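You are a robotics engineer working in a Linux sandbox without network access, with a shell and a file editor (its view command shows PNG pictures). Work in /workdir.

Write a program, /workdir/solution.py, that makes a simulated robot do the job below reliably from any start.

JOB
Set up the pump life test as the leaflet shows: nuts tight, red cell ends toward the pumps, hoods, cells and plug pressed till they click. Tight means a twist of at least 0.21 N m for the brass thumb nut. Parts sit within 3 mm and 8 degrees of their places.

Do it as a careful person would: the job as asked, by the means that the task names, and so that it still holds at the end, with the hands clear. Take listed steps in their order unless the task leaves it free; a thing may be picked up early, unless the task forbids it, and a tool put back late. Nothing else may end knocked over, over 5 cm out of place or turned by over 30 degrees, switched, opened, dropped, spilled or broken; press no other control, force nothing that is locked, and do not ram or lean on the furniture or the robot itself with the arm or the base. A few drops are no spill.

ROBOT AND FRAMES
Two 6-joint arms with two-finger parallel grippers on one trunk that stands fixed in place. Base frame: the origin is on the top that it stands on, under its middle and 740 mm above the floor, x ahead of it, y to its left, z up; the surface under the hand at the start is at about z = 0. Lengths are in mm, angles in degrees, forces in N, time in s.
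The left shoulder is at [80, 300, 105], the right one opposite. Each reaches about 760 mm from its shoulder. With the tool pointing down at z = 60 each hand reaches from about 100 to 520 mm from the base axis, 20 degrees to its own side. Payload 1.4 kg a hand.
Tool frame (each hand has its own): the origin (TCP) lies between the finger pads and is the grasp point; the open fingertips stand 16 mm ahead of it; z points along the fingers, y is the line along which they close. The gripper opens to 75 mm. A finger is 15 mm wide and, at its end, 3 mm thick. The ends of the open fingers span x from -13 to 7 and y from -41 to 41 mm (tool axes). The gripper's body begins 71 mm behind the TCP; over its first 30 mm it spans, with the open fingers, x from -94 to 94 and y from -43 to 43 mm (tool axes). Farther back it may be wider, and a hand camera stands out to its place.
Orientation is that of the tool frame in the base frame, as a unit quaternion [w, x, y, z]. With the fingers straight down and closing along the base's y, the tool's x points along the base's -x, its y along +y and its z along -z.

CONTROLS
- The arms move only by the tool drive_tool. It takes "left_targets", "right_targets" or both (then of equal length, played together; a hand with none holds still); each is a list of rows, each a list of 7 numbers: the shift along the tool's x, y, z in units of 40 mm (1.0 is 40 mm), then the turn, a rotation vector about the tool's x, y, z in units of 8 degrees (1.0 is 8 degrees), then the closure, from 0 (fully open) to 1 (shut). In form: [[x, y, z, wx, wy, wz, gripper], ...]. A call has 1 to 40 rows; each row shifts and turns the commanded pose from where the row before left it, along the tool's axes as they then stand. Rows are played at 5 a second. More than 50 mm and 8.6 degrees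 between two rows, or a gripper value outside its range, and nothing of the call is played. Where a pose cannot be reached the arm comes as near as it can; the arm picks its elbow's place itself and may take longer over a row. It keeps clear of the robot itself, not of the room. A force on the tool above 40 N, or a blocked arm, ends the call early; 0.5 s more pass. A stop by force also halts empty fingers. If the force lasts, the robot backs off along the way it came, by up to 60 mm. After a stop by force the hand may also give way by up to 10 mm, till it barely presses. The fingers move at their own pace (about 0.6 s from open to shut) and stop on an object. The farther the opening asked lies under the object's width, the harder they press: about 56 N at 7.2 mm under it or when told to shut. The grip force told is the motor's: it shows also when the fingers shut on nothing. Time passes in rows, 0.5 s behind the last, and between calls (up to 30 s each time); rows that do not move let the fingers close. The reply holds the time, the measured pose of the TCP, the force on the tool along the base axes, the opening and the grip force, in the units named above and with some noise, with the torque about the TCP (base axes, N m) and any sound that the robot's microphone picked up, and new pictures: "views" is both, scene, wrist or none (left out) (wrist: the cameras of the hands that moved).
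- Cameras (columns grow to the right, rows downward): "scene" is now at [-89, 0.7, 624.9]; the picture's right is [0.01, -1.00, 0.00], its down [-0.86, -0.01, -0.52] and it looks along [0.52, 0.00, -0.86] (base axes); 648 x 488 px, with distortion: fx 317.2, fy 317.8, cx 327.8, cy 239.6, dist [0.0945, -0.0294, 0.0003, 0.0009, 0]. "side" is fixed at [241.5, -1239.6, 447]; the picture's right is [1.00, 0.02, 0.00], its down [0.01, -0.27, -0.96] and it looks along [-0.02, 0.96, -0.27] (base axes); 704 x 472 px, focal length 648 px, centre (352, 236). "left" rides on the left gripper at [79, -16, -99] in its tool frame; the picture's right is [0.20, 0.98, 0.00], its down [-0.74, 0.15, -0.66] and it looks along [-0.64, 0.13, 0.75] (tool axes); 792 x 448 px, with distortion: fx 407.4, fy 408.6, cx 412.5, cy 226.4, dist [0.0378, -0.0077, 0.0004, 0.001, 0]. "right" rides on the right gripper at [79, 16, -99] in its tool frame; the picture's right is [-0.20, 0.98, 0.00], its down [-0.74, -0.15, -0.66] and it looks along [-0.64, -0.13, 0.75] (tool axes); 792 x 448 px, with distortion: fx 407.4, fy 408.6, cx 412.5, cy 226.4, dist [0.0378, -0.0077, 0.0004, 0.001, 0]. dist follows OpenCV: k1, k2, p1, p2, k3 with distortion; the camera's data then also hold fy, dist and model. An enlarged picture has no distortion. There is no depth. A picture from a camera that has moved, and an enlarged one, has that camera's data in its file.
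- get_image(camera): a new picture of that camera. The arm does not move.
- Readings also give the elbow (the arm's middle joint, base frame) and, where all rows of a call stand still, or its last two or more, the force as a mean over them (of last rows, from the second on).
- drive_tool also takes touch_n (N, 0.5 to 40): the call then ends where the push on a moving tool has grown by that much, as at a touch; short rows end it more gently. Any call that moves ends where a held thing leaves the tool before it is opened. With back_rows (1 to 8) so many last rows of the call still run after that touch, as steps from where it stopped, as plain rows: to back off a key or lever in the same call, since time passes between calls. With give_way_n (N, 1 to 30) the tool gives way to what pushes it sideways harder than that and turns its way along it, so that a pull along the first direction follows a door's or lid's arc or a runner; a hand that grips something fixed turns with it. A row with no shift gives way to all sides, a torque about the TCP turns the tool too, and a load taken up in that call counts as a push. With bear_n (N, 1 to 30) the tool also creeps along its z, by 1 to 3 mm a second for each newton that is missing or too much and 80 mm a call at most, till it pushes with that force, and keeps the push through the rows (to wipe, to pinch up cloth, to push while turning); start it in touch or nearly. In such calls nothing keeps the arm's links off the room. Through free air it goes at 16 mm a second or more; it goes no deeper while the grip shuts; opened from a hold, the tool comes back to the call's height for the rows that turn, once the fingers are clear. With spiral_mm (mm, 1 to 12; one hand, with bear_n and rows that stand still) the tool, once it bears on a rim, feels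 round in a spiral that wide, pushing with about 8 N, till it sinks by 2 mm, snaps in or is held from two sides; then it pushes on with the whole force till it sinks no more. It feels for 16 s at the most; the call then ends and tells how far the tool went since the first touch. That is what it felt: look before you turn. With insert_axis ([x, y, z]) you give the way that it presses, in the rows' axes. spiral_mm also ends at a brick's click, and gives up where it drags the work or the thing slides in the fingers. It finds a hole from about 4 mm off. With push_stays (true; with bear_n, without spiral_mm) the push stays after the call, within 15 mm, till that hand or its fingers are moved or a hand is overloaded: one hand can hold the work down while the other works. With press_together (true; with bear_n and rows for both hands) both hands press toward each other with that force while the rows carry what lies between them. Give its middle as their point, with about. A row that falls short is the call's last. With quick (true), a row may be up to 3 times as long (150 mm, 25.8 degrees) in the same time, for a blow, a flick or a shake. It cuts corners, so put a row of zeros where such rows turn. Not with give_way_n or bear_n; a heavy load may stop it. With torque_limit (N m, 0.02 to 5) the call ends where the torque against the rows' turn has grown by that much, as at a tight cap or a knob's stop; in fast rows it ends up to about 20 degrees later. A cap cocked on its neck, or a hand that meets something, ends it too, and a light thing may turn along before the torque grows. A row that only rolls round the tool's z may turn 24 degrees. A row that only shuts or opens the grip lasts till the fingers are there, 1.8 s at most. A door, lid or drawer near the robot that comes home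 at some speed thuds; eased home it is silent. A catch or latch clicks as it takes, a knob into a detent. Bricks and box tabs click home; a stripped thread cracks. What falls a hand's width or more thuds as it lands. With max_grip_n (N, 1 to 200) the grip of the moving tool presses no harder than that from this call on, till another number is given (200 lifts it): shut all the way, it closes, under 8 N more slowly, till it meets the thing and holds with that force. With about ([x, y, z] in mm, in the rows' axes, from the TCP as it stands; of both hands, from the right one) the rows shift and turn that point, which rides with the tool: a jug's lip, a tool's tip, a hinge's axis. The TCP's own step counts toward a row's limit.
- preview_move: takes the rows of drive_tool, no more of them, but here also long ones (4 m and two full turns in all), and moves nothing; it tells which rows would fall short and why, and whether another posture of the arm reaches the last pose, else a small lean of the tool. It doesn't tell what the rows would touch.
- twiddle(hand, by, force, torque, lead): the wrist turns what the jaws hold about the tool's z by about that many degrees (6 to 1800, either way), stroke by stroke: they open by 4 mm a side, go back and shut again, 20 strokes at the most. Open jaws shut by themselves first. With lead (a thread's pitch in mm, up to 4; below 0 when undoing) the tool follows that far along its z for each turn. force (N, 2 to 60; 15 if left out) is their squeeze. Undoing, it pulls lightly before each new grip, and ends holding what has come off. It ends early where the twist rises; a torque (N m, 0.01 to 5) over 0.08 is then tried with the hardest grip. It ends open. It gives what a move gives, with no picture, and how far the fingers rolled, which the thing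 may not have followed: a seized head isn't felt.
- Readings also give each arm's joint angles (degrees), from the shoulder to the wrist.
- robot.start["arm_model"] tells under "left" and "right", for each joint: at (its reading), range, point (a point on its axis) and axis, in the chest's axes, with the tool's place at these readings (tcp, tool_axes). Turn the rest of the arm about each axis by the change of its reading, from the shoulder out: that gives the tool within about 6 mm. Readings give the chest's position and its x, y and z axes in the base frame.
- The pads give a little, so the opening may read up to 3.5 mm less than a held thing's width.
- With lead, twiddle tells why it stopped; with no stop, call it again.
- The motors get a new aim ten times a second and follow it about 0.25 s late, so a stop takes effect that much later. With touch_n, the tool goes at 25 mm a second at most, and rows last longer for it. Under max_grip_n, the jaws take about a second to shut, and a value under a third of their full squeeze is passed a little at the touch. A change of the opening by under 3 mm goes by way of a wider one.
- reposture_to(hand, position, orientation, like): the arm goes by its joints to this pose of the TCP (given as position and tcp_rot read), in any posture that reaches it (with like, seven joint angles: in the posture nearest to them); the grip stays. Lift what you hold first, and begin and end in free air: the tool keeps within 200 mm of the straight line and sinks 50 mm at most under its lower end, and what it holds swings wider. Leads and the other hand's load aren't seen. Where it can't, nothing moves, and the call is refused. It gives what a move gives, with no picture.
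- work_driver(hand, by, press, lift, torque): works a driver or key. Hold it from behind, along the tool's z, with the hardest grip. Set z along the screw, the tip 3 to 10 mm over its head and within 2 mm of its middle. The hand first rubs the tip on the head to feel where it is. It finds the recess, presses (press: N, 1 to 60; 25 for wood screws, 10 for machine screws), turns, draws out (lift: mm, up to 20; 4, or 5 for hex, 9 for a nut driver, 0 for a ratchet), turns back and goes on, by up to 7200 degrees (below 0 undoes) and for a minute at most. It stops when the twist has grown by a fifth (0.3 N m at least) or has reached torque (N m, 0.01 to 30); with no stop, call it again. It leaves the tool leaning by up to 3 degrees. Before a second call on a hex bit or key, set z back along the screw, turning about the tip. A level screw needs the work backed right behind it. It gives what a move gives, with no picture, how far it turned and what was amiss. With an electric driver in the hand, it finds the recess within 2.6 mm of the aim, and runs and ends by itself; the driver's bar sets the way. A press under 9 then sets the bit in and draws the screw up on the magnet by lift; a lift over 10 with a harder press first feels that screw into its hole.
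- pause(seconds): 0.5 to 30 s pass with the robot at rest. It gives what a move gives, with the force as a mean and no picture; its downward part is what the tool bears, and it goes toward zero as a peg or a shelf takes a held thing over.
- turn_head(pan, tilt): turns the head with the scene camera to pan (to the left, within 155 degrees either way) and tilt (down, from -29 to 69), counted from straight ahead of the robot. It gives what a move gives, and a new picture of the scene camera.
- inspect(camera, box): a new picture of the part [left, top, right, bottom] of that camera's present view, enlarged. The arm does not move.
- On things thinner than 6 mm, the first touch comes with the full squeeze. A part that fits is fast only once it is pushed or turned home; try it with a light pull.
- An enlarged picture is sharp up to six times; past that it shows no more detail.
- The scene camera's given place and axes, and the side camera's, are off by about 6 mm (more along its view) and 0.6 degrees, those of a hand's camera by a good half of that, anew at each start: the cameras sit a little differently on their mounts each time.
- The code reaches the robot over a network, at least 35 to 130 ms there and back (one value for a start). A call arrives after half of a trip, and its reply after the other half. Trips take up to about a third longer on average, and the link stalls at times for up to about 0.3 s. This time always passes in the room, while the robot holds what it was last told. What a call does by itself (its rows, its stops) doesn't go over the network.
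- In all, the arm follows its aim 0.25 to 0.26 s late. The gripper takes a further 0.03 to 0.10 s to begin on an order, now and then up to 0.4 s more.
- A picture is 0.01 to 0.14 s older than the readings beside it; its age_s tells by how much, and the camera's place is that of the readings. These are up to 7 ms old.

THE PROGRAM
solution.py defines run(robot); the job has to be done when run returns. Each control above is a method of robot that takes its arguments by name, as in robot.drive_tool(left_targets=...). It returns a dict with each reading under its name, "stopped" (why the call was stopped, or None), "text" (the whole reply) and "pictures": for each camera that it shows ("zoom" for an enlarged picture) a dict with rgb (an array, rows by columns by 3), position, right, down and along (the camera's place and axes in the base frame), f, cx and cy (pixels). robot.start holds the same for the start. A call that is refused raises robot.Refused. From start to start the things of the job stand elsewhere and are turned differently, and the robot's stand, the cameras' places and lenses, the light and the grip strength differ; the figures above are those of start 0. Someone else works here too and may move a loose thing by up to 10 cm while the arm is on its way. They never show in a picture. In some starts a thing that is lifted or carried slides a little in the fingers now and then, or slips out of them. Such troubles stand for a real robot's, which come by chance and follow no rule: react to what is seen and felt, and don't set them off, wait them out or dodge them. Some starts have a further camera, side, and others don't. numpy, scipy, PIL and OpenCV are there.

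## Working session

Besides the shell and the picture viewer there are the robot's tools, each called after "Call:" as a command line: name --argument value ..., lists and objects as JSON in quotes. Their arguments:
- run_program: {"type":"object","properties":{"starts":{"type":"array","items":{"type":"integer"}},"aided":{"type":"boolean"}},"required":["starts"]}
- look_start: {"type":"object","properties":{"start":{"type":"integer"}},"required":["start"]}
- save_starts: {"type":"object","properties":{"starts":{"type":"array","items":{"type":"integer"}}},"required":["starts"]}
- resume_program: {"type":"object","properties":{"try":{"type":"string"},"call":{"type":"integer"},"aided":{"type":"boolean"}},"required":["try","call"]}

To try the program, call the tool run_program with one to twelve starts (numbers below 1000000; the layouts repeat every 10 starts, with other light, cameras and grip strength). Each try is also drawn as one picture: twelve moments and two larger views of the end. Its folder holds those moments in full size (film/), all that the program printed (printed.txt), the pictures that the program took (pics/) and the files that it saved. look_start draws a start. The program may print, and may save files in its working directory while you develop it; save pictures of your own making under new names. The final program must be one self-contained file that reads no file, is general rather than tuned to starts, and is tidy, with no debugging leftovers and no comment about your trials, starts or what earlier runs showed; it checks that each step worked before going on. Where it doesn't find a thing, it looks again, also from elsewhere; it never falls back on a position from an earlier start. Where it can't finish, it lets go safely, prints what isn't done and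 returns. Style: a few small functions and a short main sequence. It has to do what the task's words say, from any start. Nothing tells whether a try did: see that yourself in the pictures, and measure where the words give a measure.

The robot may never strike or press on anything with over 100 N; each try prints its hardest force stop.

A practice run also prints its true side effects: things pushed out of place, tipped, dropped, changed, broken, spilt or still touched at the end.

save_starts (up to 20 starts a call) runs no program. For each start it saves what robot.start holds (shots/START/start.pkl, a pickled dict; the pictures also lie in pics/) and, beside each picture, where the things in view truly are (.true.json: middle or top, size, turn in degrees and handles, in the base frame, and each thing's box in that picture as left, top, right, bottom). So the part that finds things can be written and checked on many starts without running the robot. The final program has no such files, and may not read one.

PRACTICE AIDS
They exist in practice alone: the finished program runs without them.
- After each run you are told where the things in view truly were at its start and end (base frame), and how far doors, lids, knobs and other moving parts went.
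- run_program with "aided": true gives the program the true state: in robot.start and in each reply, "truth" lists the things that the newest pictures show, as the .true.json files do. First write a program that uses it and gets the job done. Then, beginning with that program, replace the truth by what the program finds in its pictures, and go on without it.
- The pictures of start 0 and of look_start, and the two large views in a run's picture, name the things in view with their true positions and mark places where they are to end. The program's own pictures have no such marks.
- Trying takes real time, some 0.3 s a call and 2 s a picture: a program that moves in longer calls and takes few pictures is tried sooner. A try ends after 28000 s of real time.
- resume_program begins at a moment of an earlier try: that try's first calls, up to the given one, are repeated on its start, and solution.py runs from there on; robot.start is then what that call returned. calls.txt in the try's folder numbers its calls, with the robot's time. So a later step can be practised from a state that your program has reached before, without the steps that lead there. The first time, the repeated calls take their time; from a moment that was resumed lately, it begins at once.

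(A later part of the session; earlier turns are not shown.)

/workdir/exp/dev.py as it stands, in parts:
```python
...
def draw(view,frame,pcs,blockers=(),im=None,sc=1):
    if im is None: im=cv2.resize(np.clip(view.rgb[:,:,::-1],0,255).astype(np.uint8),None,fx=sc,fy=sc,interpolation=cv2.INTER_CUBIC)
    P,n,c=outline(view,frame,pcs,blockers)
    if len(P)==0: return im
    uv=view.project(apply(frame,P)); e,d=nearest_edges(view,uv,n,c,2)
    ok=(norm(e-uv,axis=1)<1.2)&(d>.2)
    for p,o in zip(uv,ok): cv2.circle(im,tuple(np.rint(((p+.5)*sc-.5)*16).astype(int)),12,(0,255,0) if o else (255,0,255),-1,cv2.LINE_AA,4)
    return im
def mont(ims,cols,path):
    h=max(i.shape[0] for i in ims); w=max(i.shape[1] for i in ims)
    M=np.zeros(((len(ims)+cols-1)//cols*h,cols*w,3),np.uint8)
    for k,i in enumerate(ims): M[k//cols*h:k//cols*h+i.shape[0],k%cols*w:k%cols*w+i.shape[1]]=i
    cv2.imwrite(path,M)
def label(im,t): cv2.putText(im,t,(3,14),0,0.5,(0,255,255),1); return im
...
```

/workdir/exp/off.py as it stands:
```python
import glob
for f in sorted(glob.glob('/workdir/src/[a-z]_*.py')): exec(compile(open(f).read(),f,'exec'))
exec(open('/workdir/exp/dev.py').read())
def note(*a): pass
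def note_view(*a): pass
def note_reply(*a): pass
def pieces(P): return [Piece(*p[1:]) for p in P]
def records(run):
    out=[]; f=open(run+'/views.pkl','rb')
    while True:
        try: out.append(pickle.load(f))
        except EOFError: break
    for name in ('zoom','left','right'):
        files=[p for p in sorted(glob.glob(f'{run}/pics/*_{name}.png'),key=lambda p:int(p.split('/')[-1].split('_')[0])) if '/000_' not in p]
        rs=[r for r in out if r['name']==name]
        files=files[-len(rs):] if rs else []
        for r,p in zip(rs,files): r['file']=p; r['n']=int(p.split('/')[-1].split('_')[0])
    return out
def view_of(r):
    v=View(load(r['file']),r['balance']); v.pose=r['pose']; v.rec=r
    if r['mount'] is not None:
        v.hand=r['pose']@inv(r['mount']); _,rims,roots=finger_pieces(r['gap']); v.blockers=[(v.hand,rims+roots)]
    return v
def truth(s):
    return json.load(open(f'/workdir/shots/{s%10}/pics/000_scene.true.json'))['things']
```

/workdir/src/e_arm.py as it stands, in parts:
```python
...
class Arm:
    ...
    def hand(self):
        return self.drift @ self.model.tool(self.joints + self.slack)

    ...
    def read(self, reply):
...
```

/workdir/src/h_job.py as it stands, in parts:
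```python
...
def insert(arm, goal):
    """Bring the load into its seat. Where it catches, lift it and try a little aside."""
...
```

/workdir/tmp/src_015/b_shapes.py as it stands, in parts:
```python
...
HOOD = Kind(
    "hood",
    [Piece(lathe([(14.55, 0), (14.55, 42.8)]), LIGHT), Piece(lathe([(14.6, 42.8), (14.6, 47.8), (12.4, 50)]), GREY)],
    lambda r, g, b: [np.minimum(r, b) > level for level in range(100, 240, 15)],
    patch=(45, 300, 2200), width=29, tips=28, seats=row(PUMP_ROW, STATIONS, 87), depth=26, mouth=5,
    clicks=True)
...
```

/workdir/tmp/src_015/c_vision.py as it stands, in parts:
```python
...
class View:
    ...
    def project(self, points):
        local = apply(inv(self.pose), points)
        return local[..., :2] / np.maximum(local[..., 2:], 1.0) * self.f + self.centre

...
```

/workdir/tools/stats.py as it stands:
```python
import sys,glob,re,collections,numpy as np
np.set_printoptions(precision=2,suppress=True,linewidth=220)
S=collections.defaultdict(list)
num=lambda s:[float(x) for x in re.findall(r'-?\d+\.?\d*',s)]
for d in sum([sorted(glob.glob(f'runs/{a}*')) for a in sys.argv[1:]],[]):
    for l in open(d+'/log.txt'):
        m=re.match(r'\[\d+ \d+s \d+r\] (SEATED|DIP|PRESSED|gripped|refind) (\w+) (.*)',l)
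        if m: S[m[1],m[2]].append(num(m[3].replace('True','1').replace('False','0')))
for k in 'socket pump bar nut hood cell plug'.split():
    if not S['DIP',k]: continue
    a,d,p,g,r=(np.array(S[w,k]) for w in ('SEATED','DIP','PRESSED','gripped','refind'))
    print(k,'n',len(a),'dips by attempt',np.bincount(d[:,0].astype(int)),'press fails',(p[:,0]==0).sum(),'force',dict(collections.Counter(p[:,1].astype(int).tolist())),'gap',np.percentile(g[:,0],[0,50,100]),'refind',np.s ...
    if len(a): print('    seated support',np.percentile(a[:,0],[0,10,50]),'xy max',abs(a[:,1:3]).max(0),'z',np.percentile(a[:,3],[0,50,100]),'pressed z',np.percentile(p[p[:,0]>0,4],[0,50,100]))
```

Call:
run_program --starts '[220,221,222,223,224,225,226,227,228,229]'

```text
start 220: the program ran to its end; ended at 1372 s after 688 calls; force stops 0; side effects: none; picture: runs/017_start220/film.png
truly, at the start (base frame, mm): clamp bar middle [470.0, -3.0, 20.0], turned -89.0 degrees; contact socket middle [166.0, 268.0, 13.0], turned -88.0 degrees; green-banded pump middle [390.0, 275.0, 55.0], turned -90.0 degrees; contact socket middle [151.0, 137.0, 13.0], turned -119.0 degrees; green-banded pump middle [450.0, 275.0, 55.0], turned -20.0 degrees; contact socket middle [300.0, 299.0, 13.0], turned -96.0 degrees; green-banded pump middle [390.0, 215.0, 55.0], turned 50.0 degrees; contact socket middle [294.0, 186.0, 13.0], turned -80.0 degrees; green-banded pump middle [450.0, 215.0, 55.0], turned 120.0 degrees; blue battery cell middle [450.0, -198.0, 13.0], turned -90.0 degrees; mist hood middle [119.0, -139.0, 25.0], turned -59.0 degrees; blue battery cell middle [450.0, -244.0, 13.0], turned 90.0 degrees; mist hood middle [174.0, -175.0, 25.0], turned -73.0 degrees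; blue battery cell middle [450.0, -290.0, 13.0], turned 90.0 degrees; mist hood middle [288.0, -196.0, 25.0], turned -112.0 degrees; blue battery cell middle [450.0, -336.0, 13.0], turned -90.0 degrees
truly, at the end (base frame, mm): clamp bar middle [471.0, -3.0, 20.0], turned -90.0 degrees; contact socket middle [350.0, 70.0, 25.0], turned 165.0 degrees; green-banded pump middle [351.0, -81.0, 65.0], turned -134.0 degrees; contact socket middle [350.0, 19.0, 25.0], turned -133.0 degrees; green-banded pump middle [350.0, -29.0, 65.0], turned -45.0 degrees; contact socket middle [350.0, -81.0, 25.0], turned -173.0 degrees; green-banded pump middle [414.0, 96.0, 12.0], turned 16.0 degrees; contact socket middle [350.0, -29.0, 25.0], turned -110.0 degrees; green-banded pump middle [349.0, 19.0, 65.0], turned 65.0 degrees; blue battery cell middle [450.0, -198.0, 13.0], turned -90.0 degrees; mist hood middle [119.0, -139.0, 25.0], turned -59.0 degrees; blue battery cell middle [450.0, -244.0, 13.0], turned 90.0 degrees; mist hood middle [174.0, -175.0, 25.0], turned -73.0 degrees; blue battery cell middle [450.0, -290.0, 13.0], turned 90.0 degrees; mist hood middle [288.0, -196.0, 25.0], turned -112.0 degrees; blue battery cell middle [450.0, -336.0, 13.0], turned -90.0 degrees
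Trying again, as a part slipped out of the fingers.
Trying again, as no loose pump was found.
Trying again, as no loose pump was found.
Trying again, as no loose pump was found.
Trying again, as no loose pump was found.
Trying again, as no loose pump was found.
Trying again, as no loose pump was found.
Stopped, as no loose pump was found. Not fitted: 1 pump, 1 bar, 2 nut, 4 hood, 4 cell, 1 plug.

start 221: the program ran to its end; ended at 1628 s after 1098 calls; force stops 0; side effects: none; picture: runs/017_start221/film.png
truly, at the start (base frame, mm): clamp bar middle [420.0, 45.0, 20.0], turned -90.0 degrees; contact socket middle [137.0, 330.0, 13.0], turned -82.0 degrees; green-banded pump middle [340.0, 325.0, 55.0], turned -90.0 degrees; contact socket middle [131.0, 213.0, 13.0], turned -100.0 degrees; green-banded pump middle [400.0, 325.0, 55.0], turned -20.0 degrees; contact socket middle [194.0, 246.0, 13.0], turned -68.0 degrees; green-banded pump middle [340.0, 265.0, 55.0], turned 50.0 degrees; contact socket middle [267.0, 269.0, 13.0], turned -95.0 degrees; green-banded pump middle [400.0, 265.0, 55.0], turned 120.0 degrees; blue battery cell middle [400.0, -148.0, 13.0], turned -90.0 degrees; mist hood middle [148.0, -124.0, 25.0], turned -82.0 degrees; blue battery cell middle [400.0, -194.0, 13.0], turned 90.0 degrees; mist hood middle [151.0, -254.0, 25.0], turned -53.0 degrees; blue battery cell middle [403.0, -255.0, 13.0], turned 90.0 degrees; mist hood middle [154.0, -180.0, 25.0], turned -86.0 degrees; blue battery cell middle [400.0, -286.0, 13.0], turned -90.0 degrees
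truly, at the end (base frame, mm): clamp bar middle [299.0, 45.0, 86.0], turned -90.0 degrees; contact socket middle [299.0, 120.0, 25.0], turned -126.0 degrees; green-banded pump middle [300.0, -31.0, 65.0], turned -149.0 degrees; contact socket middle [299.0, 70.0, 25.0], turned -144.0 degrees; green-banded pump middle [299.0, 69.0, 65.0], turned -43.0 degrees; contact socket middle [300.0, -31.0, 25.0], turned -170.0 degrees; green-banded pump middle [299.0, 19.0, 65.0], turned -12.0 degrees; contact socket middle [300.0, 20.0, 25.0], turned -165.0 degrees; green-banded pump middle [299.0, 120.0, 65.0], turned 57.0 degrees; blue battery cell middle [224.0, 70.0, 22.0], turned -90.0 degrees; mist hood middle [299.0, 120.0, 111.0], turned -39.0 degrees; blue battery cell middle [224.0, -30.0, 22.0], turned -90.0 degrees; mist hood middle [300.0, -30.0, 111.0], turned 127.0 degrees; blue battery cell middle [224.0, 20.0, 22.0], turned -90.0 degrees; mist hood middle [300.0, 20.0, 111.0], turned -52.0 degrees; blue battery cell middle [224.0, 120.0, 22.0], turned -90.0 degrees
Trying again, as the nut is no longer where it was.
The pump life test is set up.

start 222: the program ran to its end; ended at 1392 s after 649 calls; force stops 0; side effects: none; picture: runs/017_start222/film.png
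truly, at the start (base frame, mm): clamp bar middle [470.0, -5.0, 20.0], turned -90.0 degrees; contact socket middle [150.0, 241.0, 13.0], turned -88.0 degrees; green-banded pump middle [390.0, 275.0, 55.0], turned -90.0 degrees; contact socket middle [156.0, 110.0, 13.0], turned -78.0 degrees; green-banded pump middle [450.0, 275.0, 55.0], turned -20.0 degrees; contact socket middle [277.0, 271.0, 13.0], turned -68.0 degrees; green-banded pump middle [390.0, 215.0, 55.0], turned 50.0 degrees; contact socket middle [291.0, 204.0, 13.0], turned -85.0 degrees; green-banded pump middle [450.0, 215.0, 55.0], turned 120.0 degrees; blue battery cell middle [450.0, -198.0, 13.0], turned -90.0 degrees; mist hood middle [181.0, -186.0, 25.0], turned -56.0 degrees; blue battery cell middle [450.0, -244.0, 13.0], turned 90.0 degrees; mist hood middle [238.0, -269.0, 25.0], turned -76.0 degrees; blue battery cell middle [457.0, -275.0, 13.0], turned 90.0 degrees; mist hood middle [351.0, -194.0, 25.0], turned -92.0 degrees; blue battery cell middle [439.0, -336.0, 13.0], turned -91.0 degrees
truly, at the end (base frame, mm): clamp bar middle [470.0, -5.0, 20.0], turned -90.0 degrees; contact socket middle [350.0, 70.0, 25.0], turned -165.0 degrees; green-banded pump middle [420.0, 207.0, 18.0], turned -174.0 degrees; contact socket middle [349.0, -30.0, 25.0], turned -72.0 degrees; green-banded pump middle [348.0, -30.0, 65.0], turned -87.0 degrees; contact socket middle [349.0, 20.0, 25.0], turned -120.0 degrees; green-banded pump middle [351.0, -81.0, 65.0], turned -18.0 degrees; contact socket middle [350.0, -80.0, 25.0], turned -159.0 degrees; green-banded pump middle [350.0, 19.0, 65.0], turned 92.0 degrees; blue battery cell middle [450.0, -198.0, 13.0], turned -90.0 degrees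; mist hood middle [181.0, -186.0, 25.0], turned -56.0 degrees; blue battery cell middle [450.0, -244.0, 13.0], turned 90.0 degrees; mist hood middle [238.0, -269.0, 25.0], turned -76.0 degrees; blue battery cell middle [457.0, -275.0, 13.0], turned 90.0 degrees; mist hood middle [351.0, -194.0, 25.0], turned -92.0 degrees; blue battery cell middle [439.0, -336.0, 13.0], turned -91.0 degrees
Trying again, as a part slipped out of the fingers.
Trying again, as no loose pump was found.
Trying again, as no loose pump was found.
Trying again, as no loose pump was found.
Trying again, as no loose pump was found.
Trying again, as no loose pump was found.
Trying again, as no loose pump was found.
Stopped, as no loose pump was found. Not fitted: 1 pump, 1 bar, 2 nut, 4 hood, 4 cell, 1 plug.

start 223: the program ran to its end; ended at 1658 s after 1080 calls; force stops 0; side effects: none; picture: runs/017_start223/film.png
truly, at the start (base frame, mm): clamp bar middle [473.0, -3.0, 20.0], turned -90.0 degrees; contact socket middle [155.0, 184.0, 13.0], turned -80.0 degrees; green-banded pump middle [390.0, 275.0, 55.0], turned -90.0 degrees; contact socket middle [154.0, 97.0, 13.0], turned -81.0 degrees; green-banded pump middle [450.0, 275.0, 55.0], turned -20.0 degrees; contact socket middle [196.0, 301.0, 13.0], turned -113.0 degrees; green-banded pump middle [390.0, 215.0, 55.0], turned 50.0 degrees; contact socket middle [236.0, 228.0, 13.0], turned -100.0 degrees; green-banded pump middle [450.0, 215.0, 55.0], turned 120.0 degrees; blue battery cell middle [450.0, -198.0, 13.0], turned -90.0 degrees; mist hood middle [155.0, -158.0, 25.0], turned -51.0 degrees; blue battery cell middle [437.0, -259.0, 13.0], turned 89.0 degrees; mist hood middle [245.0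, -293.0, 25.0], turned -64.0 degrees; blue battery cell middle [450.0, -290.0, 13.0], turned 90.0 degrees; mist hood middle [378.0, -214.0, 25.0], turned -86.0 degrees; blue battery cell middle [450.0, -336.0, 13.0], turned -90.0 degrees
truly, at the end (base frame, mm): clamp bar middle [349.0, -5.0, 86.0], turned -90.0 degrees; contact socket middle [349.0, 20.0, 25.0], turned -117.0 degrees; green-banded pump middle [350.0, -81.0, 65.0], turned -131.0 degrees; contact socket middle [350.0, -81.0, 25.0], turned -117.0 degrees; green-banded pump middle [349.0, 21.0, 65.0], turned -45.0 degrees; contact socket middle [350.0, 71.0, 25.0], turned 139.0 degrees; green-banded pump middle [348.0, -30.0, 65.0], turned -7.0 degrees; contact socket middle [349.0, -30.0, 25.0], turned -142.0 degrees; green-banded pump middle [350.0, 72.0, 65.0], turned 94.0 degrees; blue battery cell middle [274.0, 20.0, 22.0], turned -90.0 degrees; mist hood middle [349.0, -80.0, 111.0], turned -31.0 degrees; blue battery cell middle [274.0, -30.0, 22.0], turned -90.0 degrees; mist hood middle [349.0, 20.0, 111.0], turned 8.0 degrees; blue battery cell middle [274.0, -80.0, 22.0], turned -90.0 degrees; mist hood middle [349.0, -30.0, 111.0], turned -63.0 degrees; blue battery cell middle [274.0, 70.0, 22.0], turned -90.0 degrees
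The pump life test is set up.

start 224: the program ran to its end; ended at 1380 s after 848 calls; force stops 0; side effects: none; picture: runs/017_start224/film.png
truly, at the start (base frame, mm): clamp bar middle [420.0, 45.0, 20.0], turned -90.0 degrees; contact socket middle [200.0, 329.0, 13.0], turned -85.0 degrees; green-banded pump middle [340.0, 325.0, 55.0], turned -90.0 degrees; contact socket middle [115.0, 199.0, 13.0], turned -104.0 degrees; green-banded pump middle [400.0, 325.0, 55.0], turned -20.0 degrees; contact socket middle [198.0, 267.0, 13.0], turned -125.0 degrees; green-banded pump middle [340.0, 265.0, 55.0], turned 50.0 degrees; contact socket middle [273.0, 301.0, 13.0], turned -91.0 degrees; green-banded pump middle [400.0, 265.0, 55.0], turned 120.0 degrees; blue battery cell middle [400.0, -148.0, 13.0], turned -90.0 degrees; mist hood middle [104.0, -43.0, 25.0], turned -104.0 degrees; blue battery cell middle [400.0, -194.0, 13.0], turned 90.0 degrees; mist hood middle [90.0, -123.0, 25.0], turned -95.0 degrees; blue battery cell middle [400.0, -240.0, 13.0], turned 90.0 degrees; mist hood middle [181.0, -149.0, 25.0], turned -62.0 degrees; blue battery cell middle [399.0, -286.0, 13.0], turned -91.0 degrees
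truly, at the end (base frame, mm): clamp bar middle [301.0, 44.0, 86.0], turned -90.0 degrees; contact socket middle [300.0, -30.0, 25.0], turned 131.0 degrees; green-banded pump middle [299.0, 20.0, 65.0], turned -166.0 degrees; contact socket middle [299.0, 120.0, 25.0], turned -148.0 degrees; green-banded pump middle [299.0, 121.0, 65.0], turned -37.0 degrees; contact socket middle [299.0, 20.0, 25.0], turned 151.0 degrees; green-banded pump middle [299.0, -29.0, 65.0], turned 3.0 degrees; contact socket middle [299.0, 70.0, 25.0], turned -169.0 degrees; green-banded pump middle [300.0, 69.0, 65.0], turned 88.0 degrees; blue battery cell middle [400.0, -148.0, 13.0], turned -90.0 degrees; mist hood middle [104.0, -43.0, 25.0], turned -104.0 degrees; blue battery cell middle [400.0, -194.0, 13.0], turned 90.0 degrees; mist hood middle [90.0, -123.0, 25.0], turned -95.0 degrees; blue battery cell middle [400.0, -240.0, 13.0], turned 90.0 degrees; mist hood middle [181.0, -149.0, 25.0], turned -62.0 degrees; blue battery cell middle [399.0, -286.0, 13.0], turned -91.0 degrees
Trying again, as the socket is no longer where it was.
Trying again, as the nut does not sit in its place.
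Trying again, as the nut is no longer where it was.
Trying again, as the nut is no longer where it was.
Trying again, as the nut is no longer where it was.
Trying again, as the nut is no longer where it was.
Trying again, as the nut is no longer where it was.
Trying again, as the nut is no longer where it was.
Stopped, as the nut does not come up. Not fitted: 1 nut, 4 hood, 4 cell, 1 plug.

start 225: the program ran to its end; ended at 1524 s after 1035 calls; force stops 0; side effects: none; picture: runs/017_start225/film.png
truly, at the start (base frame, mm): clamp bar middle [470.0, 45.0, 20.0], turned -90.0 degrees; contact socket middle [154.0, 260.0, 13.0], turned -80.0 degrees; green-banded pump middle [390.0, 325.0, 55.0], turned -90.0 degrees; contact socket middle [178.0, 147.0, 13.0], turned -76.0 degrees; green-banded pump middle [450.0, 325.0, 55.0], turned -20.0 degrees; contact socket middle [222.0, 313.0, 13.0], turned -51.0 degrees; green-banded pump middle [390.0, 265.0, 55.0], turned 50.0 degrees; contact socket middle [294.0, 294.0, 13.0], turned -68.0 degrees; green-banded pump middle [450.0, 265.0, 55.0], turned 120.0 degrees; blue battery cell middle [450.0, -148.0, 13.0], turned -90.0 degrees; mist hood middle [109.0, -60.0, 25.0], turned -58.0 degrees; blue battery cell middle [451.0, -213.0, 13.0], turned 90.0 degrees; mist hood middle [127.0, -223.0, 25.0], turned -59.0 degrees; blue battery cell middle [450.0, -240.0, 13.0], turned 90.0 degrees; mist hood middle [360.0, -166.0, 25.0], turned -68.0 degrees; blue battery cell middle [450.0, -286.0, 13.0], turned -90.0 degrees
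truly, at the end (base frame, mm): clamp bar middle [349.0, 44.0, 86.0], turned -90.0 degrees; contact socket middle [349.0, 120.0, 25.0], turned -175.0 degrees; green-banded pump middle [350.0, -30.0, 65.0], turned -133.0 degrees; contact socket middle [350.0, 20.0, 25.0], turned -88.0 degrees; green-banded pump middle [349.0, 70.0, 65.0], turned -52.0 degrees; contact socket middle [349.0, 70.0, 25.0], turned -90.0 degrees; green-banded pump middle [349.0, 19.0, 65.0], turned 20.0 degrees; contact socket middle [350.0, -31.0, 25.0], turned -160.0 degrees; green-banded pump middle [348.0, 120.0, 65.0], turned 108.0 degrees; blue battery cell middle [274.0, 70.0, 22.0], turned -90.0 degrees; mist hood middle [349.0, 119.0, 111.0], turned -12.0 degrees; blue battery cell middle [274.0, -30.0, 22.0], turned 89.0 degrees; mist hood middle [349.0, -31.0, 111.0], turned -154.0 degrees; blue battery cell middle [274.0, 20.0, 22.0], turned -90.0 degrees; mist hood middle [349.0, 19.0, 111.0], turned -52.0 degrees; blue battery cell middle [274.0, 120.0, 22.0], turned -91.0 degrees
Trying again, as the socket is no longer where it was.
Trying again, as the cell does not come up.
The pump life test is set up.

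start 226: the program ran to its end; ended at 1566 s after 1108 calls; force stops 0; side effects: none; picture: runs/017_start226/film.png
truly, at the start (base frame, mm): clamp bar middle [470.0, -5.0, 20.0], turned -90.0 degrees; contact socket middle [165.0, 239.0, 13.0], turned -95.0 degrees; green-banded pump middle [390.0, 275.0, 55.0], turned -90.0 degrees; contact socket middle [115.0, 79.0, 13.0], turned -99.0 degrees; green-banded pump middle [450.0, 275.0, 55.0], turned -20.0 degrees; contact socket middle [234.0, 282.0, 13.0], turned -62.0 degrees; green-banded pump middle [390.0, 215.0, 55.0], turned 50.0 degrees; contact socket middle [260.0, 195.0, 13.0], turned -126.0 degrees; green-banded pump middle [450.0, 215.0, 55.0], turned 120.0 degrees; blue battery cell middle [450.0, -198.0, 13.0], turned -90.0 degrees; mist hood middle [163.0, -139.0, 25.0], turned -107.0 degrees; blue battery cell middle [450.0, -244.0, 13.0], turned 90.0 degrees; mist hood middle [119.0, -206.0, 25.0], turned -96.0 degrees; blue battery cell middle [450.0, -305.0, 13.0], turned 90.0 degrees; mist hood middle [238.0, -231.0, 25.0], turned -85.0 degrees; blue battery cell middle [450.0, -336.0, 13.0], turned -90.0 degrees
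truly, at the end (base frame, mm): clamp bar middle [350.0, -6.0, 86.0], turned -90.0 degrees; contact socket middle [349.0, 70.0, 25.0], turned -179.0 degrees; green-banded pump middle [348.0, -79.0, 65.0], turned -133.0 degrees; contact socket middle [349.0, -80.0, 25.0], turned -118.0 degrees; green-banded pump middle [350.0, 20.0, 65.0], turned -48.0 degrees; contact socket middle [350.0, 20.0, 25.0], turned -130.0 degrees; green-banded pump middle [351.0, -31.0, 65.0], turned -15.0 degrees; contact socket middle [351.0, -31.0, 25.0], turned -145.0 degrees; green-banded pump middle [349.0, 71.0, 65.0], turned 93.0 degrees; blue battery cell middle [274.0, 70.0, 22.0], turned -90.0 degrees; mist hood middle [351.0, 69.0, 111.0], turned -58.0 degrees; blue battery cell middle [274.0, -80.0, 22.0], turned -90.0 degrees; mist hood middle [350.0, -81.0, 111.0], turned -51.0 degrees; blue battery cell middle [274.0, -30.0, 22.0], turned -90.0 degrees; mist hood middle [350.0, -31.0, 111.0], turned -52.0 degrees; blue battery cell middle [274.0, 20.0, 22.0], turned -90.0 degrees
The pump life test is set up.

start 227: the program ran to its end; ended at 1632 s after 1081 calls; force stops 0; side effects: none; picture: runs/017_start227/film.png
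truly, at the start (base frame, mm): clamp bar middle [470.0, -5.0, 20.0], turned -90.0 degrees; contact socket middle [168.0, 270.0, 13.0], turned -96.0 degrees; green-banded pump middle [390.0, 275.0, 55.0], turned -90.0 degrees; contact socket middle [177.0, 146.0, 13.0], turned -78.0 degrees; green-banded pump middle [450.0, 275.0, 55.0], turned -20.0 degrees; contact socket middle [222.0, 250.0, 13.0], turned -79.0 degrees; green-banded pump middle [390.0, 215.0, 55.0], turned 50.0 degrees; contact socket middle [294.0, 246.0, 13.0], turned -72.0 degrees; green-banded pump middle [450.0, 215.0, 55.0], turned 120.0 degrees; blue battery cell middle [450.0, -198.0, 13.0], turned -90.0 degrees; mist hood middle [138.0, -160.0, 25.0], turned -110.0 degrees; blue battery cell middle [450.0, -244.0, 13.0], turned 90.0 degrees; mist hood middle [226.0, -219.0, 25.0], turned -98.0 degrees; blue battery cell middle [450.0, -290.0, 13.0], turned 90.0 degrees; mist hood middle [284.0, -222.0, 25.0], turned -102.0 degrees; blue battery cell middle [450.0, -336.0, 13.0], turned -90.0 degrees
truly, at the end (base frame, mm): clamp bar middle [349.0, -5.0, 86.0], turned -90.0 degrees; contact socket middle [349.0, 70.0, 25.0], turned 168.0 degrees; green-banded pump middle [351.0, -81.0, 65.0], turned -133.0 degrees; contact socket middle [349.0, -30.0, 25.0], turned -97.0 degrees; green-banded pump middle [349.0, 21.0, 65.0], turned -43.0 degrees; contact socket middle [349.0, 20.0, 25.0], turned -135.0 degrees; green-banded pump middle [349.0, -31.0, 65.0], turned -15.0 degrees; contact socket middle [351.0, -81.0, 25.0], turned -149.0 degrees; green-banded pump middle [350.0, 70.0, 65.0], turned 94.0 degrees; blue battery cell middle [274.0, 20.0, 22.0], turned -90.0 degrees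; mist hood middle [349.0, 70.0, 111.0], turned -61.0 degrees; blue battery cell middle [274.0, -80.0, 22.0], turned -90.0 degrees; mist hood middle [349.0, -30.0, 111.0], turned -113.0 degrees; blue battery cell middle [274.0, -30.0, 22.0], turned -90.0 degrees; mist hood middle [349.0, 20.0, 111.0], turned -81.0 degrees; blue battery cell middle [274.0, 70.0, 23.0], turned -90.0 degrees
Trying again, as something is in the right hand's way.
The pump life test is set up.

start 228: the program ran to its end; ended at 1495 s after 1022 calls; force stops 0; side effects: none; picture: runs/017_start228/film.png
truly, at the start (base frame, mm): clamp bar middle [470.0, -5.0, 20.0], turned -90.0 degrees; contact socket middle [150.0, 264.0, 13.0], turned -109.0 degrees; green-banded pump middle [390.0, 275.0, 55.0], turned -90.0 degrees; contact socket middle [219.0, 189.0, 13.0], turned -82.0 degrees; green-banded pump middle [450.0, 275.0, 55.0], turned -20.0 degrees; contact socket middle [293.0, 276.0, 13.0], turned -98.0 degrees; green-banded pump middle [390.0, 215.0, 55.0], turned 50.0 degrees; contact socket middle [321.0, 211.0, 13.0], turned -77.0 degrees; green-banded pump middle [450.0, 215.0, 55.0], turned 120.0 degrees; blue battery cell middle [450.0, -198.0, 13.0], turned -90.0 degrees; mist hood middle [198.0, -207.0, 25.0], turned -117.0 degrees; blue battery cell middle [450.0, -244.0, 13.0], turned 90.0 degrees; mist hood middle [345.0, -325.0, 25.0], turned -62.0 degrees; blue battery cell middle [450.0, -290.0, 13.0], turned 90.0 degrees; mist hood middle [272.0, -223.0, 25.0], turned -97.0 degrees; blue battery cell middle [450.0, -336.0, 13.0], turned -90.0 degrees
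truly, at the end (base frame, mm): clamp bar middle [350.0, -5.0, 86.0], turned -90.0 degrees; contact socket middle [350.0, 70.0, 25.0], turned 155.0 degrees; green-banded pump middle [349.0, -79.0, 65.0], turned -143.0 degrees; contact socket middle [350.0, -30.0, 25.0], turned -131.0 degrees; green-banded pump middle [349.0, 21.0, 65.0], turned -42.0 degrees; contact socket middle [350.0, -80.0, 25.0], turned 179.0 degrees; green-banded pump middle [350.0, -30.0, 65.0], turned -5.0 degrees; contact socket middle [349.0, 20.0, 25.0], turned -118.0 degrees; green-banded pump middle [350.0, 69.0, 65.0], turned 46.0 degrees; blue battery cell middle [274.0, 20.0, 22.0], turned -90.0 degrees; mist hood middle [350.0, -30.0, 111.0], turned -80.0 degrees; blue battery cell middle [274.0, -80.0, 22.0], turned -90.0 degrees; mist hood middle [350.0, 20.0, 111.0], turned -10.0 degrees; blue battery cell middle [274.0, -30.0, 22.0], turned -90.0 degrees; mist hood middle [350.0, 70.0, 111.0], turned -77.0 degrees; blue battery cell middle [274.0, 70.0, 22.0], turned -90.0 degrees
The pump life test is set up.

start 229: the program ran to its end; ended at 1544 s after 1022 calls; force stops 0; side effects: none; picture: runs/017_start229/film.png
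truly, at the start (base frame, mm): clamp bar middle [470.0, -5.0, 20.0], turned -90.0 degrees; contact socket middle [305.0, 333.0, 13.0], turned -81.0 degrees; green-banded pump middle [390.0, 275.0, 55.0], turned -90.0 degrees; contact socket middle [253.0, 195.0, 13.0], turned -67.0 degrees; green-banded pump middle [450.0, 275.0, 55.0], turned -20.0 degrees; contact socket middle [249.0, 300.0, 13.0], turned -108.0 degrees; green-banded pump middle [390.0, 215.0, 55.0], turned 50.0 degrees; contact socket middle [185.0, 210.0, 13.0], turned -54.0 degrees; green-banded pump middle [450.0, 215.0, 55.0], turned 120.0 degrees; blue battery cell middle [450.0, -198.0, 13.0], turned -90.0 degrees; mist hood middle [184.0, -155.0, 25.0], turned -104.0 degrees; blue battery cell middle [450.0, -244.0, 13.0], turned 90.0 degrees; mist hood middle [245.0, -215.0, 25.0], turned -106.0 degrees; blue battery cell middle [450.0, -290.0, 13.0], turned 90.0 degrees; mist hood middle [300.0, -213.0, 25.0], turned -73.0 degrees; blue battery cell middle [450.0, -336.0, 13.0], turned -90.0 degrees
truly, at the end (base frame, mm): clamp bar middle [349.0, -5.0, 86.0], turned -90.0 degrees; contact socket middle [349.0, -80.0, 25.0], turned -170.0 degrees; green-banded pump middle [349.0, -80.0, 65.0], turned -144.0 degrees; contact socket middle [350.0, -31.0, 25.0], turned -103.0 degrees; green-banded pump middle [350.0, 19.0, 65.0], turned -83.0 degrees; contact socket middle [350.0, 20.0, 25.0], turned 177.0 degrees; green-banded pump middle [350.0, -31.0, 65.0], turned -5.0 degrees; contact socket middle [350.0, 69.0, 25.0], turned -125.0 degrees; green-banded pump middle [349.0, 69.0, 65.0], turned 67.0 degrees; blue battery cell middle [274.0, 20.0, 22.0], turned -90.0 degrees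; mist hood middle [349.0, 20.0, 111.0], turned -91.0 degrees; blue battery cell middle [274.0, -80.0, 22.0], turned -90.0 degrees; mist hood middle [349.0, -30.0, 111.0], turned -74.0 degrees; blue battery cell middle [274.0, -30.0, 22.0], turned -90.0 degrees; mist hood middle [349.0, 70.0, 111.0], turned -29.0 degrees; blue battery cell middle [274.0, 70.0, 22.0], turned -90.0 degrees
The pump life test is set up.
```

```bash
cd /workdir; for s in 220 222; do grep -B7 "FAILED a part slipped" runs/017_start$s/log.txt | sed 's/; the commanded pose is now the measured one//g' | cut -c1-330; grep -c MOVE runs/017_start$s/log.txt; done; python3 tools/stats.py 017; grep -h "hold [a-z]* [12]" runs/017*/log.txt | sed 's/  */ /g' | cut -c1-170
```

```text
[288 432s 367r]   settle 0.9 [-0.51 -1.66 -0.97 -0.06  0.29  0.01] [-0.25  0.19 -0.05  0.11 -0.03  0.31]
[289 434s 368r] glide [ -0.51  -1.66 -62.97] miss [-0.7  -0.61  1.38  0.   -0.02 -0.18]
[289 434s 368r]   settle 0.56 [-0.7  -0.61  0.38  0.   -0.02 -0.18] [ 0.03 -0.18  0.06  0.06 -0.   -0.08]
[290 436s 369r] gripped pump 23.6 38.5 [ 0.68  0.61 -0.44 -0.    0.03  0.18]
[291 437s 370r] glide [ 0.  0. 18.] miss [ 1.03 -0.18  3.31 -0.08 -0.32 -0.02]
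[291 437s 370r] travel [-46.64  26.35 -12.78 -33.77 -10.74 -20.62] rows 10 spare [ 0.71 16.75  8.29]
[292 439s 371r]    REPLY {'stopped': 'stopped in row 9 (left hand): the held thing left the tool', 'stopped in row 9 (left hand)': 'the held thing left the tool'} F [ 3.9 -0.5  1.6] M [-0.08  0.08 -0.04] gap 0.0
[292 439s 371r] FAILED a part slipped out of the fingers ['fit_all', 'carry_out', 'seat', 'insert', 'line_up', 'reach', 'travel', 'move']
8
[193 294s 270r]   settle 1.42 [ 0.43 -0.01 -1.69  0.08  0.06  0.02] [-0.06  0.22  0.12 -0.3   0.04  0.  ]
[194 296s 271r]   settle 1.14 [ 1.05 -1.31  0.83 -0.34 -0.4  -0.26] [ 0.11 -0.17  0.04 -0.31 -0.37 -0.08]
[195 298s 271r]   settle 0.71 [ 1.13  0.04  0.43  0.07 -0.45  0.09] [ 0.06 -0.18  0.17 -0.43  0.15  0.09]
[196 300s 272r] gripped pump 23.4 36.0 [-1.04 -0.03 -0.35 -0.06  0.44 -0.11]
[197 302s 273r] glide [ 0.  0. 18.] miss [ 0.74 -0.06  0.56 -0.02  0.05  0.11]
[197 302s 274r] travel [-54.05  33.47 -24.15 -34.46   1.76   5.22] rows 17 spare [ 1.   16.75  8.29]
[198 304s 275r]    REPLY {'stopped': 'stopped in row 9 (left hand): the held thing left the tool', 'stopped in row 9 (left hand)': 'the held thing left the tool'} F [ 3.8 -1.8  2.8] M [-0.02  0.04 -0.01] gap 0.0
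[198 304s 275r] FAILED a part slipped out of the fingers ['fit_all', 'carry_out', 'seat', 'insert', 'line_up', 'reach', 'travel', 'move']
8
socket n 40 dips by attempt [40  4  2  2  2  2  1  1  1  1] press fails 0 force {5: 39, 13: 1} gap [32.  32.6 33.1] refind [0.02 0.11 0.6  0.61 0.61 0.62]
    seated support [0.44 0.48 0.52] xy max [1.39 1.67] z [-1.27  0.06  1.82] pressed z [-0.83 -0.11  2.9 ]
pump n 57 dips by attempt [38  3  3  1] press fails 1 force {13: 1, 5: 38} gap [23.2 23.6 23.9] refind [0.78 0.82 0.82 0.82 0.83 0.84]
    seated support [0.05 0.07 0.82] xy max [1.81 1.5 ] z [-2.43  0.27  2.88] pressed z [-1.17 -0.35  1.85]
bar n 8 dips by attempt [8 5 4 4 2] press fails 0 force {5: 8} gap [41.4 41.6 41.7] refind [0.93 0.94 0.94 0.94 0.94 0.94]
    seated support [0.92 0.92 0.94] xy max [1.06 1.71] z [1.51 1.91 2.6 ] pressed z [-0.13  0.67  1.14]
nut n 23 dips by attempt [16  3  1] press fails 0 force {5: 25} gap [26.4 26.6 27. ] refind [0.   0.3  0.35 0.36 0.44 0.47]
    seated support [0.28 0.36 0.44] xy max [0.67 0.83] z [-1.95 -0.54  0.92] pressed z [-2.73 -1.    0.88]
hood n 28 dips by attempt [28  4  2] press fails 0 force {5: 30} gap [27.7 28.  28.1] refind [0.63 0.65 0.68 0.69 0.7  0.73]
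    seated support [0.58 0.6  0.72] xy max [0.93 0.61] z [-1.08  0.14  1.07] pressed z [-5.22 -1.46 -0.42]
cell n 28 dips by attempt [28  4  1  1  1  1] press fails 0 force {13: 23, 9: 5, 5: 13} gap [12.9 13.3 18.2] refind [0.55 0.56 0.65 0.65 0.66 0.67]
    seated support [0.71 0.74 0.75] xy max [1.1  0.24] z [0.69 0.93 1.46] pressed z [-1.67 -0.81  0.06]
plug n 7 dips by attempt [7] press fails 0 force {13: 7} gap [20.8 21.  21.1] refind [1. 1. 1. 1. 1. 1.]
    seated support [0.98 0.98 1.  ] xy max [0.18 0.21] z [0.22 0.32 0.48] pressed z [-0.91 -0.44 -0.22]
[113 163s 158r] hold socket 1 [ 0.51 0.81 -0.13 0.04 -0.69] [ 0.63 0.25 0.18 1.75 -0.34] [ 0.62 0.48 -0.11 -0.13 -2.67]
[431 641s 539r] hold nut 1 [ 0.84 0.11 -0.09 0.13 0.08] [ 0.99 -0.6 -0.25 1.23 0.18] [ 0.99 -0.8 -0.31 1.58 0.52]
[669 1098s 878r] hold hood 1 [ 0.64 -0.29 -0.07 -0.09 0.6 ] [ 0.76 -1.41 -0.33 2.14 0.8 ] [ 0.76 -1.75 -0.36 2.91 1.03]
[229 353s 323r] hold pump 1 [ 0.23 1.98 -0.16 0.24 -0.78] [ 0.9 5. 0.05 11.88 -0.56] [ 0.92 4.99 -0.01 10.3 -1.78]
[656 1129s 870r] hold hood 2 [ 0.28 0.24 -0.1 0.04 -0. ] [ 0.4 2.95 -2.53 4.91 -0.09] [ 0.67 7.42 -2.6 1.09 14.64]
[682 1171s 901r] hold hood 1 [ 0.58 0.41 -0.09 -0.24 0.37] [ 0.74 0.72 0.01 -1.08 0.61] [ 0.74 0.91 0.03 -1.03 1.31]
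```

```bash
cd /workdir && grep -E "MOVE cell|refind cell|gripped cell|FAILED|SEATED cell|hold cell" runs/017_start225/log.txt | sed 's/  */ /g' | cut -c1-130 | tail -32; grep -B9 "FAILED" runs/017_start227/log.txt | grep -v swing | cut -c1-150;  grep -E "MOVE|FAILED" runs/017_start227/log.txt | grep -B1 FAILED | cut -c1-150; grep -h "SEATED nut" runs/017*/log.txt | awk '{printf "%s ", $6}'
```

```text
[127 178s 180r] FAILED the socket is no longer where it was ['fit_all', 'carry_out', 'take', 'refind']
[681 1113s 891r] MOVE cell right True 3.45 [ 450. -289.29 13.2 ] [273.18 116.82 21.8 ] lean 26.0
[684 1121s 895r] refind cell 0.93 82.0 moved [-1.31 0.61 -0.01 -0. 0.01 0.18] z 12.91
[687 1125s 897r] gripped cell 13.2 38.5 [-0.79 -0.01 -0.37 0.05 0.42 -0.15]
[691 1134s 903r] hold cell 0 [ 0.9 0.04 0.07 -0.03 0.06] [ 0.9 0.08 0.09 -0.09 0.1 ] [ 0.89 0.7 0.22 -0.98 0.72]
[702 1148s 913r] SEATED cell 0.75 [-0.83 0.05 0.95 -0. 0. -0.61] 48.0
[707 1158s 921r] MOVE cell right True 3.3 [ 449.87 -151.1 13.2 ] [273.24 66.82 21.8 ] lean 26.0
[710 1166s 925r] refind cell 0.91 80.0 moved [-1.19 -0.65 -0.01 0. 0.01 -0.22] z 12.59
[714 1172s 928r] gripped cell 13.2 40.0 [ 0.91 0.02 0.28 -0.04 -0.24 -0.15]
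[718 1180s 935r] hold cell 0 [ 0.91 0.01 0.17 -0.03 -0.01] [ 0.93 0.05 0.18 -0.1 0.02] [ 0.91 0.44 0.23 -0.65 0.4 ]
[729 1193s 944r] SEATED cell 0.78 [-0.83 0.07 1. -0. 0. 0.06] 49.69
[812 1204s 1048r] MOVE cell right False 4.97 [ 449.3 -243.21 13.2 ] [165. 0. 7.2] lean 26.0
[815 1255s 1053r] refind cell 0.65 59.0 moved [-1.08 0.02 0. -0. 0. 0.13] z 13.77
[819 1261s 1056r] gripped cell 13.2 40.2 [-0.12 0.18 -0.63 0.25 0.08 0.24]
[823 1270s 1064r] hold cell 0 [ 0.43 0.16 0.15 -0.02 0.1 ] [ 0.44 0.17 0.15 -0.04 0.09] [ 0.59 2.84 0.49 -3.03 1.66]
[833 1285s 1076r] MOVE cell left True 2.33 [161.86 1.41 13.2 ] [273.3 16.82 21.8 ] lean 26.0
[836 1294s 1081r] refind cell 0.93 79.0 moved [ 1.85 -0.57 -6. 0. -0. -0.26] z 7.52
[840 1300s 1084r] gripped cell 13.2 40.0 [0.03 1.63 0.06 0.12 0.01 0.22]
[844 1308s 1090r] hold cell 0 [ 0.92 -0.04 0.01 -0.11 -0.29] [ 0.92 0.17 -0.05 -0.46 -0.2 ] [ 0.94 1.11 -0.21 -1.81 0.48]
[855 1321s 1099r] SEATED cell 0.77 [-0.77 -0.04 0.87 0. 0. 0.14] 47.18
[939 1330s 1188r] MOVE cell right False 5.02 [ 450.07 -215.99 13.2 ] [150. -90. 7.2] lean 26.0
[942 1376s 1192r] refind cell 0.55 47.0 moved [ 7.17 -0.63 -6. 0. -0. 0.33] z 9.86
[945 1379s 1194r] refind cell 0.56 50.0 moved [ 0.57 -2.09 0. 0. -0. -0.18] z 8.28
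[956 1399s 1203r] gripped cell 12.9 36.2 [ 5.68 5.56 3.38 1.07 -1.55 0.73]
[957 1400s 1204r] FAILED the cell does not come up ['fit_all', 'carry_out', 'lift']
[966 1412s 1214r] MOVE cell right True 4.11 [ 513.19 -216.05 13.2 ] [273.35 -33.18 21.8 ] lean 26.0
[969 1421s 1220r] refind cell 0.93 82.76 moved [ 5.49 -1.75 -6. -0. 0. -1.27] z 7.5
[972 1424s 1222r] refind cell 0.85 75.33 moved [ 0.26 -1.13 0.01 0. 0. -0.02] z 7.67
[980 1438s 1229r] gripped cell 13.2 40.0 [ 2.83 0.1 0.76 0.09 -0.44 -0.29]
[985 1449s 1238r] hold cell 0 [ 0.89 0.06 0.26 -0. -0.05] [ 0.89 0.06 0.27 -0.01 -0.07] [ 0.88 0.39 0.27 -0.46 0.25]
[997 1464s 1249r] SEATED cell 0.76 [-1.1 0.02 1.15 -0. 0. -0.55] 50.39
[645 1109s 846r]   settle 9.65 [ -3.02  -4.03 -11.37  -1.67   1.88  -0.2 ] [-0.13  1.05  0.67  0.83  0.   -0.06]
[646 1111s 848r]   settle 16.93 [-6.98 -6.89 -8.79 -2.02  2.36 -0.13] [-0.08  0.57  0.55  2.03  0.08 -0.05]
[647 1113s 850r]   settle 22.27 [-9.77 -9.06 -4.53 -2.1   2.56 -0.11] [-0.08  0.06  0.19  3.11  0.15 -0.06]
[648 1115s 853r]   settle 6.41 [-3.46 -2.04 13.38  0.86 -0.57  0.  ] [-0.01 -1.67 -0.65  1.32  0.24 -0.09]
[649 1117s 856r]   settle 5.98 [-3.08 -1.98 12.67  0.7  -0.48 -0.06] [-0.01 -1.43 -0.85  1.45  0.16 -0.12]
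[650 1119s 859r] FAILED something is in the right hand's way ['fit_all', 'carry_out', 'seat', 'insert', 'dip', 'settle']
[630 1080s 824r] MOVE hood right True 1.17 [ 226.28 -215.75    0.  ] [348.86 -25.45  87.  ] lean 22.0
[650 1119s 859r] FAILED something is in the right hand's way ['fit_all', 'carry_out', 'seat', 'insert', 'dip', 'settle']
0.44 0.48 0.46 0.43 0.44 0.28 0.52 0.49 0.53 0.51 0.53 0.5 0.48 0.45 0.35 0.47 0.35 0.41 0.4 0.43 0.44 0.42 0.43 
```

```bash
cd /workdir && cat tools/mont.py | head -20; python3 - <<'E'
import glob,cv2,numpy as np,sys
sys.path.insert(0,'exp')
exec(open('exp/off.py').read())
ims=[]
def last(run): return sorted(glob.glob(run+'/pics/*zoom.png'),key=lambda p:int(p.split('/')[-1].split('_')[0]))[-1]
def rs(im): s=min(520/im.shape[1],330/im.shape[0]); return cv2.resize(im,None,fx=s,fy=s,interpolation=cv2.INTER_AREA)
im=cv2.imread(last('runs/017_start225')); ims.append(label(rs(im),'225 end'))
for run,call in (('225',942),('225',969),('227',None),('227',656)):
    R=records('runs/017_start'+run)
    r=[r for r in R if r['call']==call][0] if call else [r for r in R if 630<r['call']<650 and r['load']][0]
    v=view_of(r); im=draw(v,v.hand@r['hold'],HOOD.pieces) if r['load'] else cv2.imread(r['file'])
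    ims.append(label(rs(im),run+' %d'%r['call']))
mont(ims,3,'tmp/a.png')
E
grep -A32 "^\[630.*MOVE" runs/017_start227/log.txt | grep -v swing | sed 's/  */ /g' | cut -c1-170 | sed -n '6,22p'
```

```text
#!/usr/bin/env python3
import sys, cv2, numpy as np, os
# usage: mont.py out cols scale files...
out, cols, sc = sys.argv[1], int(sys.argv[2]), float(sys.argv[3])
ims=[]
for f in sys.argv[4:]:
    im=cv2.imread(f)
    im=cv2.resize(im,None,fx=sc,fy=sc,interpolation=cv2.INTER_AREA if sc<1 else cv2.INTER_CUBIC)
    p=f.split('/')
    cv2.putText(im,(p[-3][:12]+'/' if len(p)>2 else '')+p[-1][:-4],(3,12),0,0.4,(0,255,255),1)
    ims.append(im)
h=max(i.shape[0] for i in ims); w=max(i.shape[1] for i in ims)
rows=(len(ims)+cols-1)//cols
M=np.zeros((rows*h,cols*w,3),np.uint8)
for k,i in enumerate(ims):
    M[k//cols*h:k//cols*h+i.shape[0],k%cols*w:k%cols*w+i.shape[1]]=i
cv2.imwrite(out,M)
[636 1093s 829r] glide [ -1.31 -0.96 -29.45] miss [ 0.61 0.15 1.74 0.12 -0.27 0.11]
[636 1093s 829r] settle 0.72 [ 0.61 0.15 0.74 0.12 -0.27 0.11] [-0.21 -0.25 -0.02 -0.09 -0.02 0.18]
[637 1094s 830r] gripped hood 28.1 35.4 [-0.74 0.17 -0.83 -0.03 0.31 0.03]
[638 1096s 831r] glide [ 0. 0. 18.] miss [-0.29 -0.53 0.86 -0.07 0.05 -0.19]
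[638 1096s 831r] travel [ 41.46 19.13 -16.71 -21.29 1.69 4.02] rows 10 spare [1. 8.43 8.99]
[641 1101s 836r] drift 0.8 530.24 [ 0.87 0.08 -0.33 0.2 -0.03 0.31]
[641 1101s 837r] hold hood 0 [ 0.6 -0.56 -0.19 -0.07 -0.15] [ 0.58 -0.47 -0.15 -0.35 -0.29] [ 0.57 -0.27 -0.07 -1.35 -1.21]
[641 1101s 837r] line up [-0.32 -1.94 -1.33 -0.43 0.23 -0.26]
[642 1103s 838r] glide [ -0.77 -2.05 -23.16] miss [ -2.14 -2.81 -12.72 -1.6 1.62 -0.09]
[642 1103s 838r] settle 7.5 [ -2.14 -2.81 -12.72 -1.6 1.62 -0.09] [-0.17 1.14 0.94 0.24 -0.05 0.03]
[643 1105s 841r] settle 6.87 [ -1.25 -2.96 -12.7 -1.43 1.6 -0.16] [-0.18 1.11 0.98 0.08 0.03 0.03]
[644 1107s 843r] settle 7.98 [ -2.24 -3.13 -12.15 -1.64 1.75 -0.07] [-0.08 1.19 0.7 0.55 -0.02 0.06]
[645 1109s 846r] settle 9.65 [ -3.02 -4.03 -11.37 -1.67 1.88 -0.2 ] [-0.13 1.05 0.67 0.83 0. -0.06]
[646 1111s 848r] settle 16.93 [-6.98 -6.89 -8.79 -2.02 2.36 -0.13] [-0.08 0.57 0.55 2.03 0.08 -0.05]
[647 1113s 850r] settle 22.27 [-9.77 -9.06 -4.53 -2.1 2.56 -0.11] [-0.08 0.06 0.19 3.11 0.15 -0.06]
[648 1115s 853r] settle 6.41 [-3.46 -2.04 13.38 0.86 -0.57 0. ] [-0.01 -1.67 -0.65 1.32 0.24 -0.09]
[649 1117s 856r] settle 5.98 [-3.08 -1.98 12.67 0.7 -0.48 -0.06] [-0.01 -1.43 -0.85 1.45 0.16 -0.12]
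```

View /workdir/tmp/a.png

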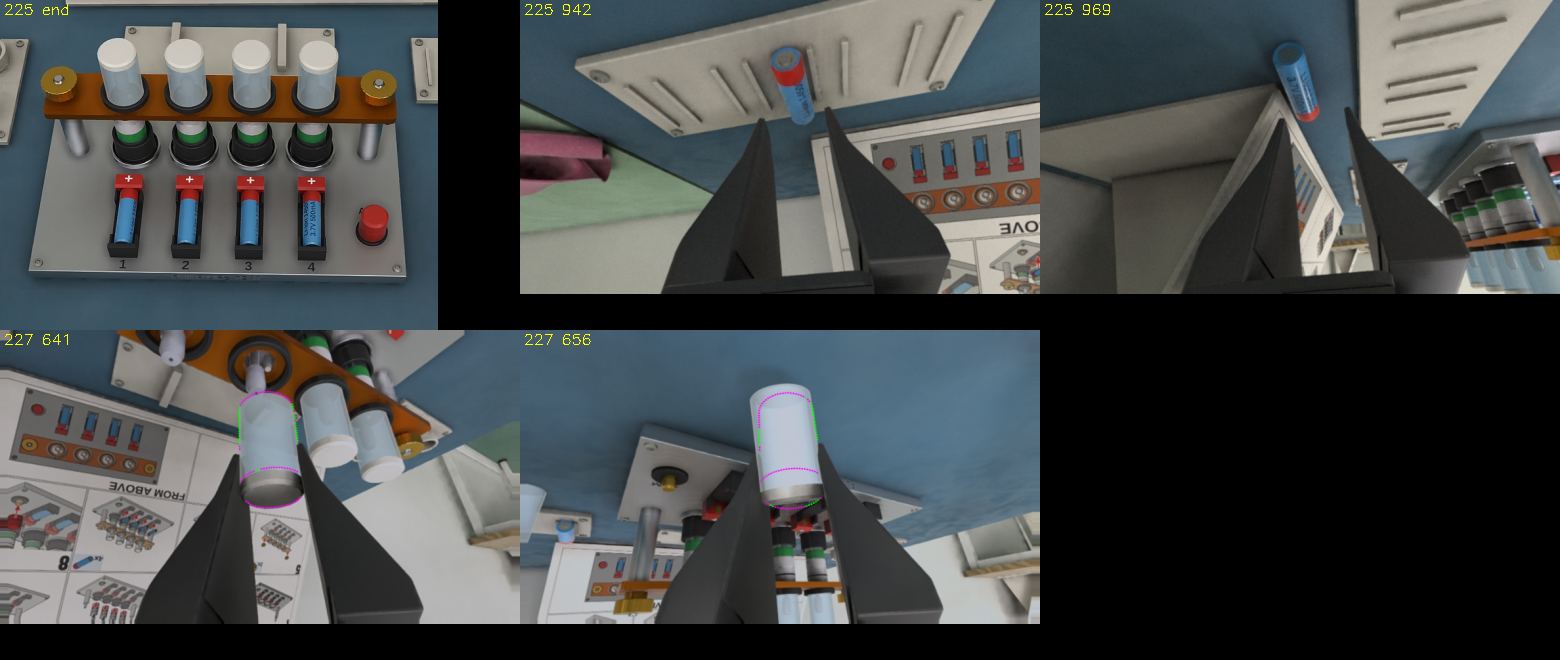

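```bash
cd /workdir && python3 - <<'E'
exec(open('exp/off.py').read())
ims=[]
for run,c,p in (('220',293,[414,96,12]),('222',199,[420,207,18])):
    R=records('runs/017_start'+run); r=[r for r in R if r['call']>c and r['name']=='zoom'][0]; v=view_of(r)
    im=cv2.imread(r['file']); print(im.shape); ims.append(cv2.resize(cv2.getRectSubPix(im,(330,250),tuple(v.project(np.array(p,float)))),None,fx=2,fy=2,interpolation=cv2.INTER_CUBIC))
    r=[r for r in R if r['call']>c and r['name']=='left'][4]; ims.append(cv2.imread(r['file']))
mont(ims,2,'tmp/a.png')
E
```

```text
(488, 648, 3)
(488, 648, 3)
```

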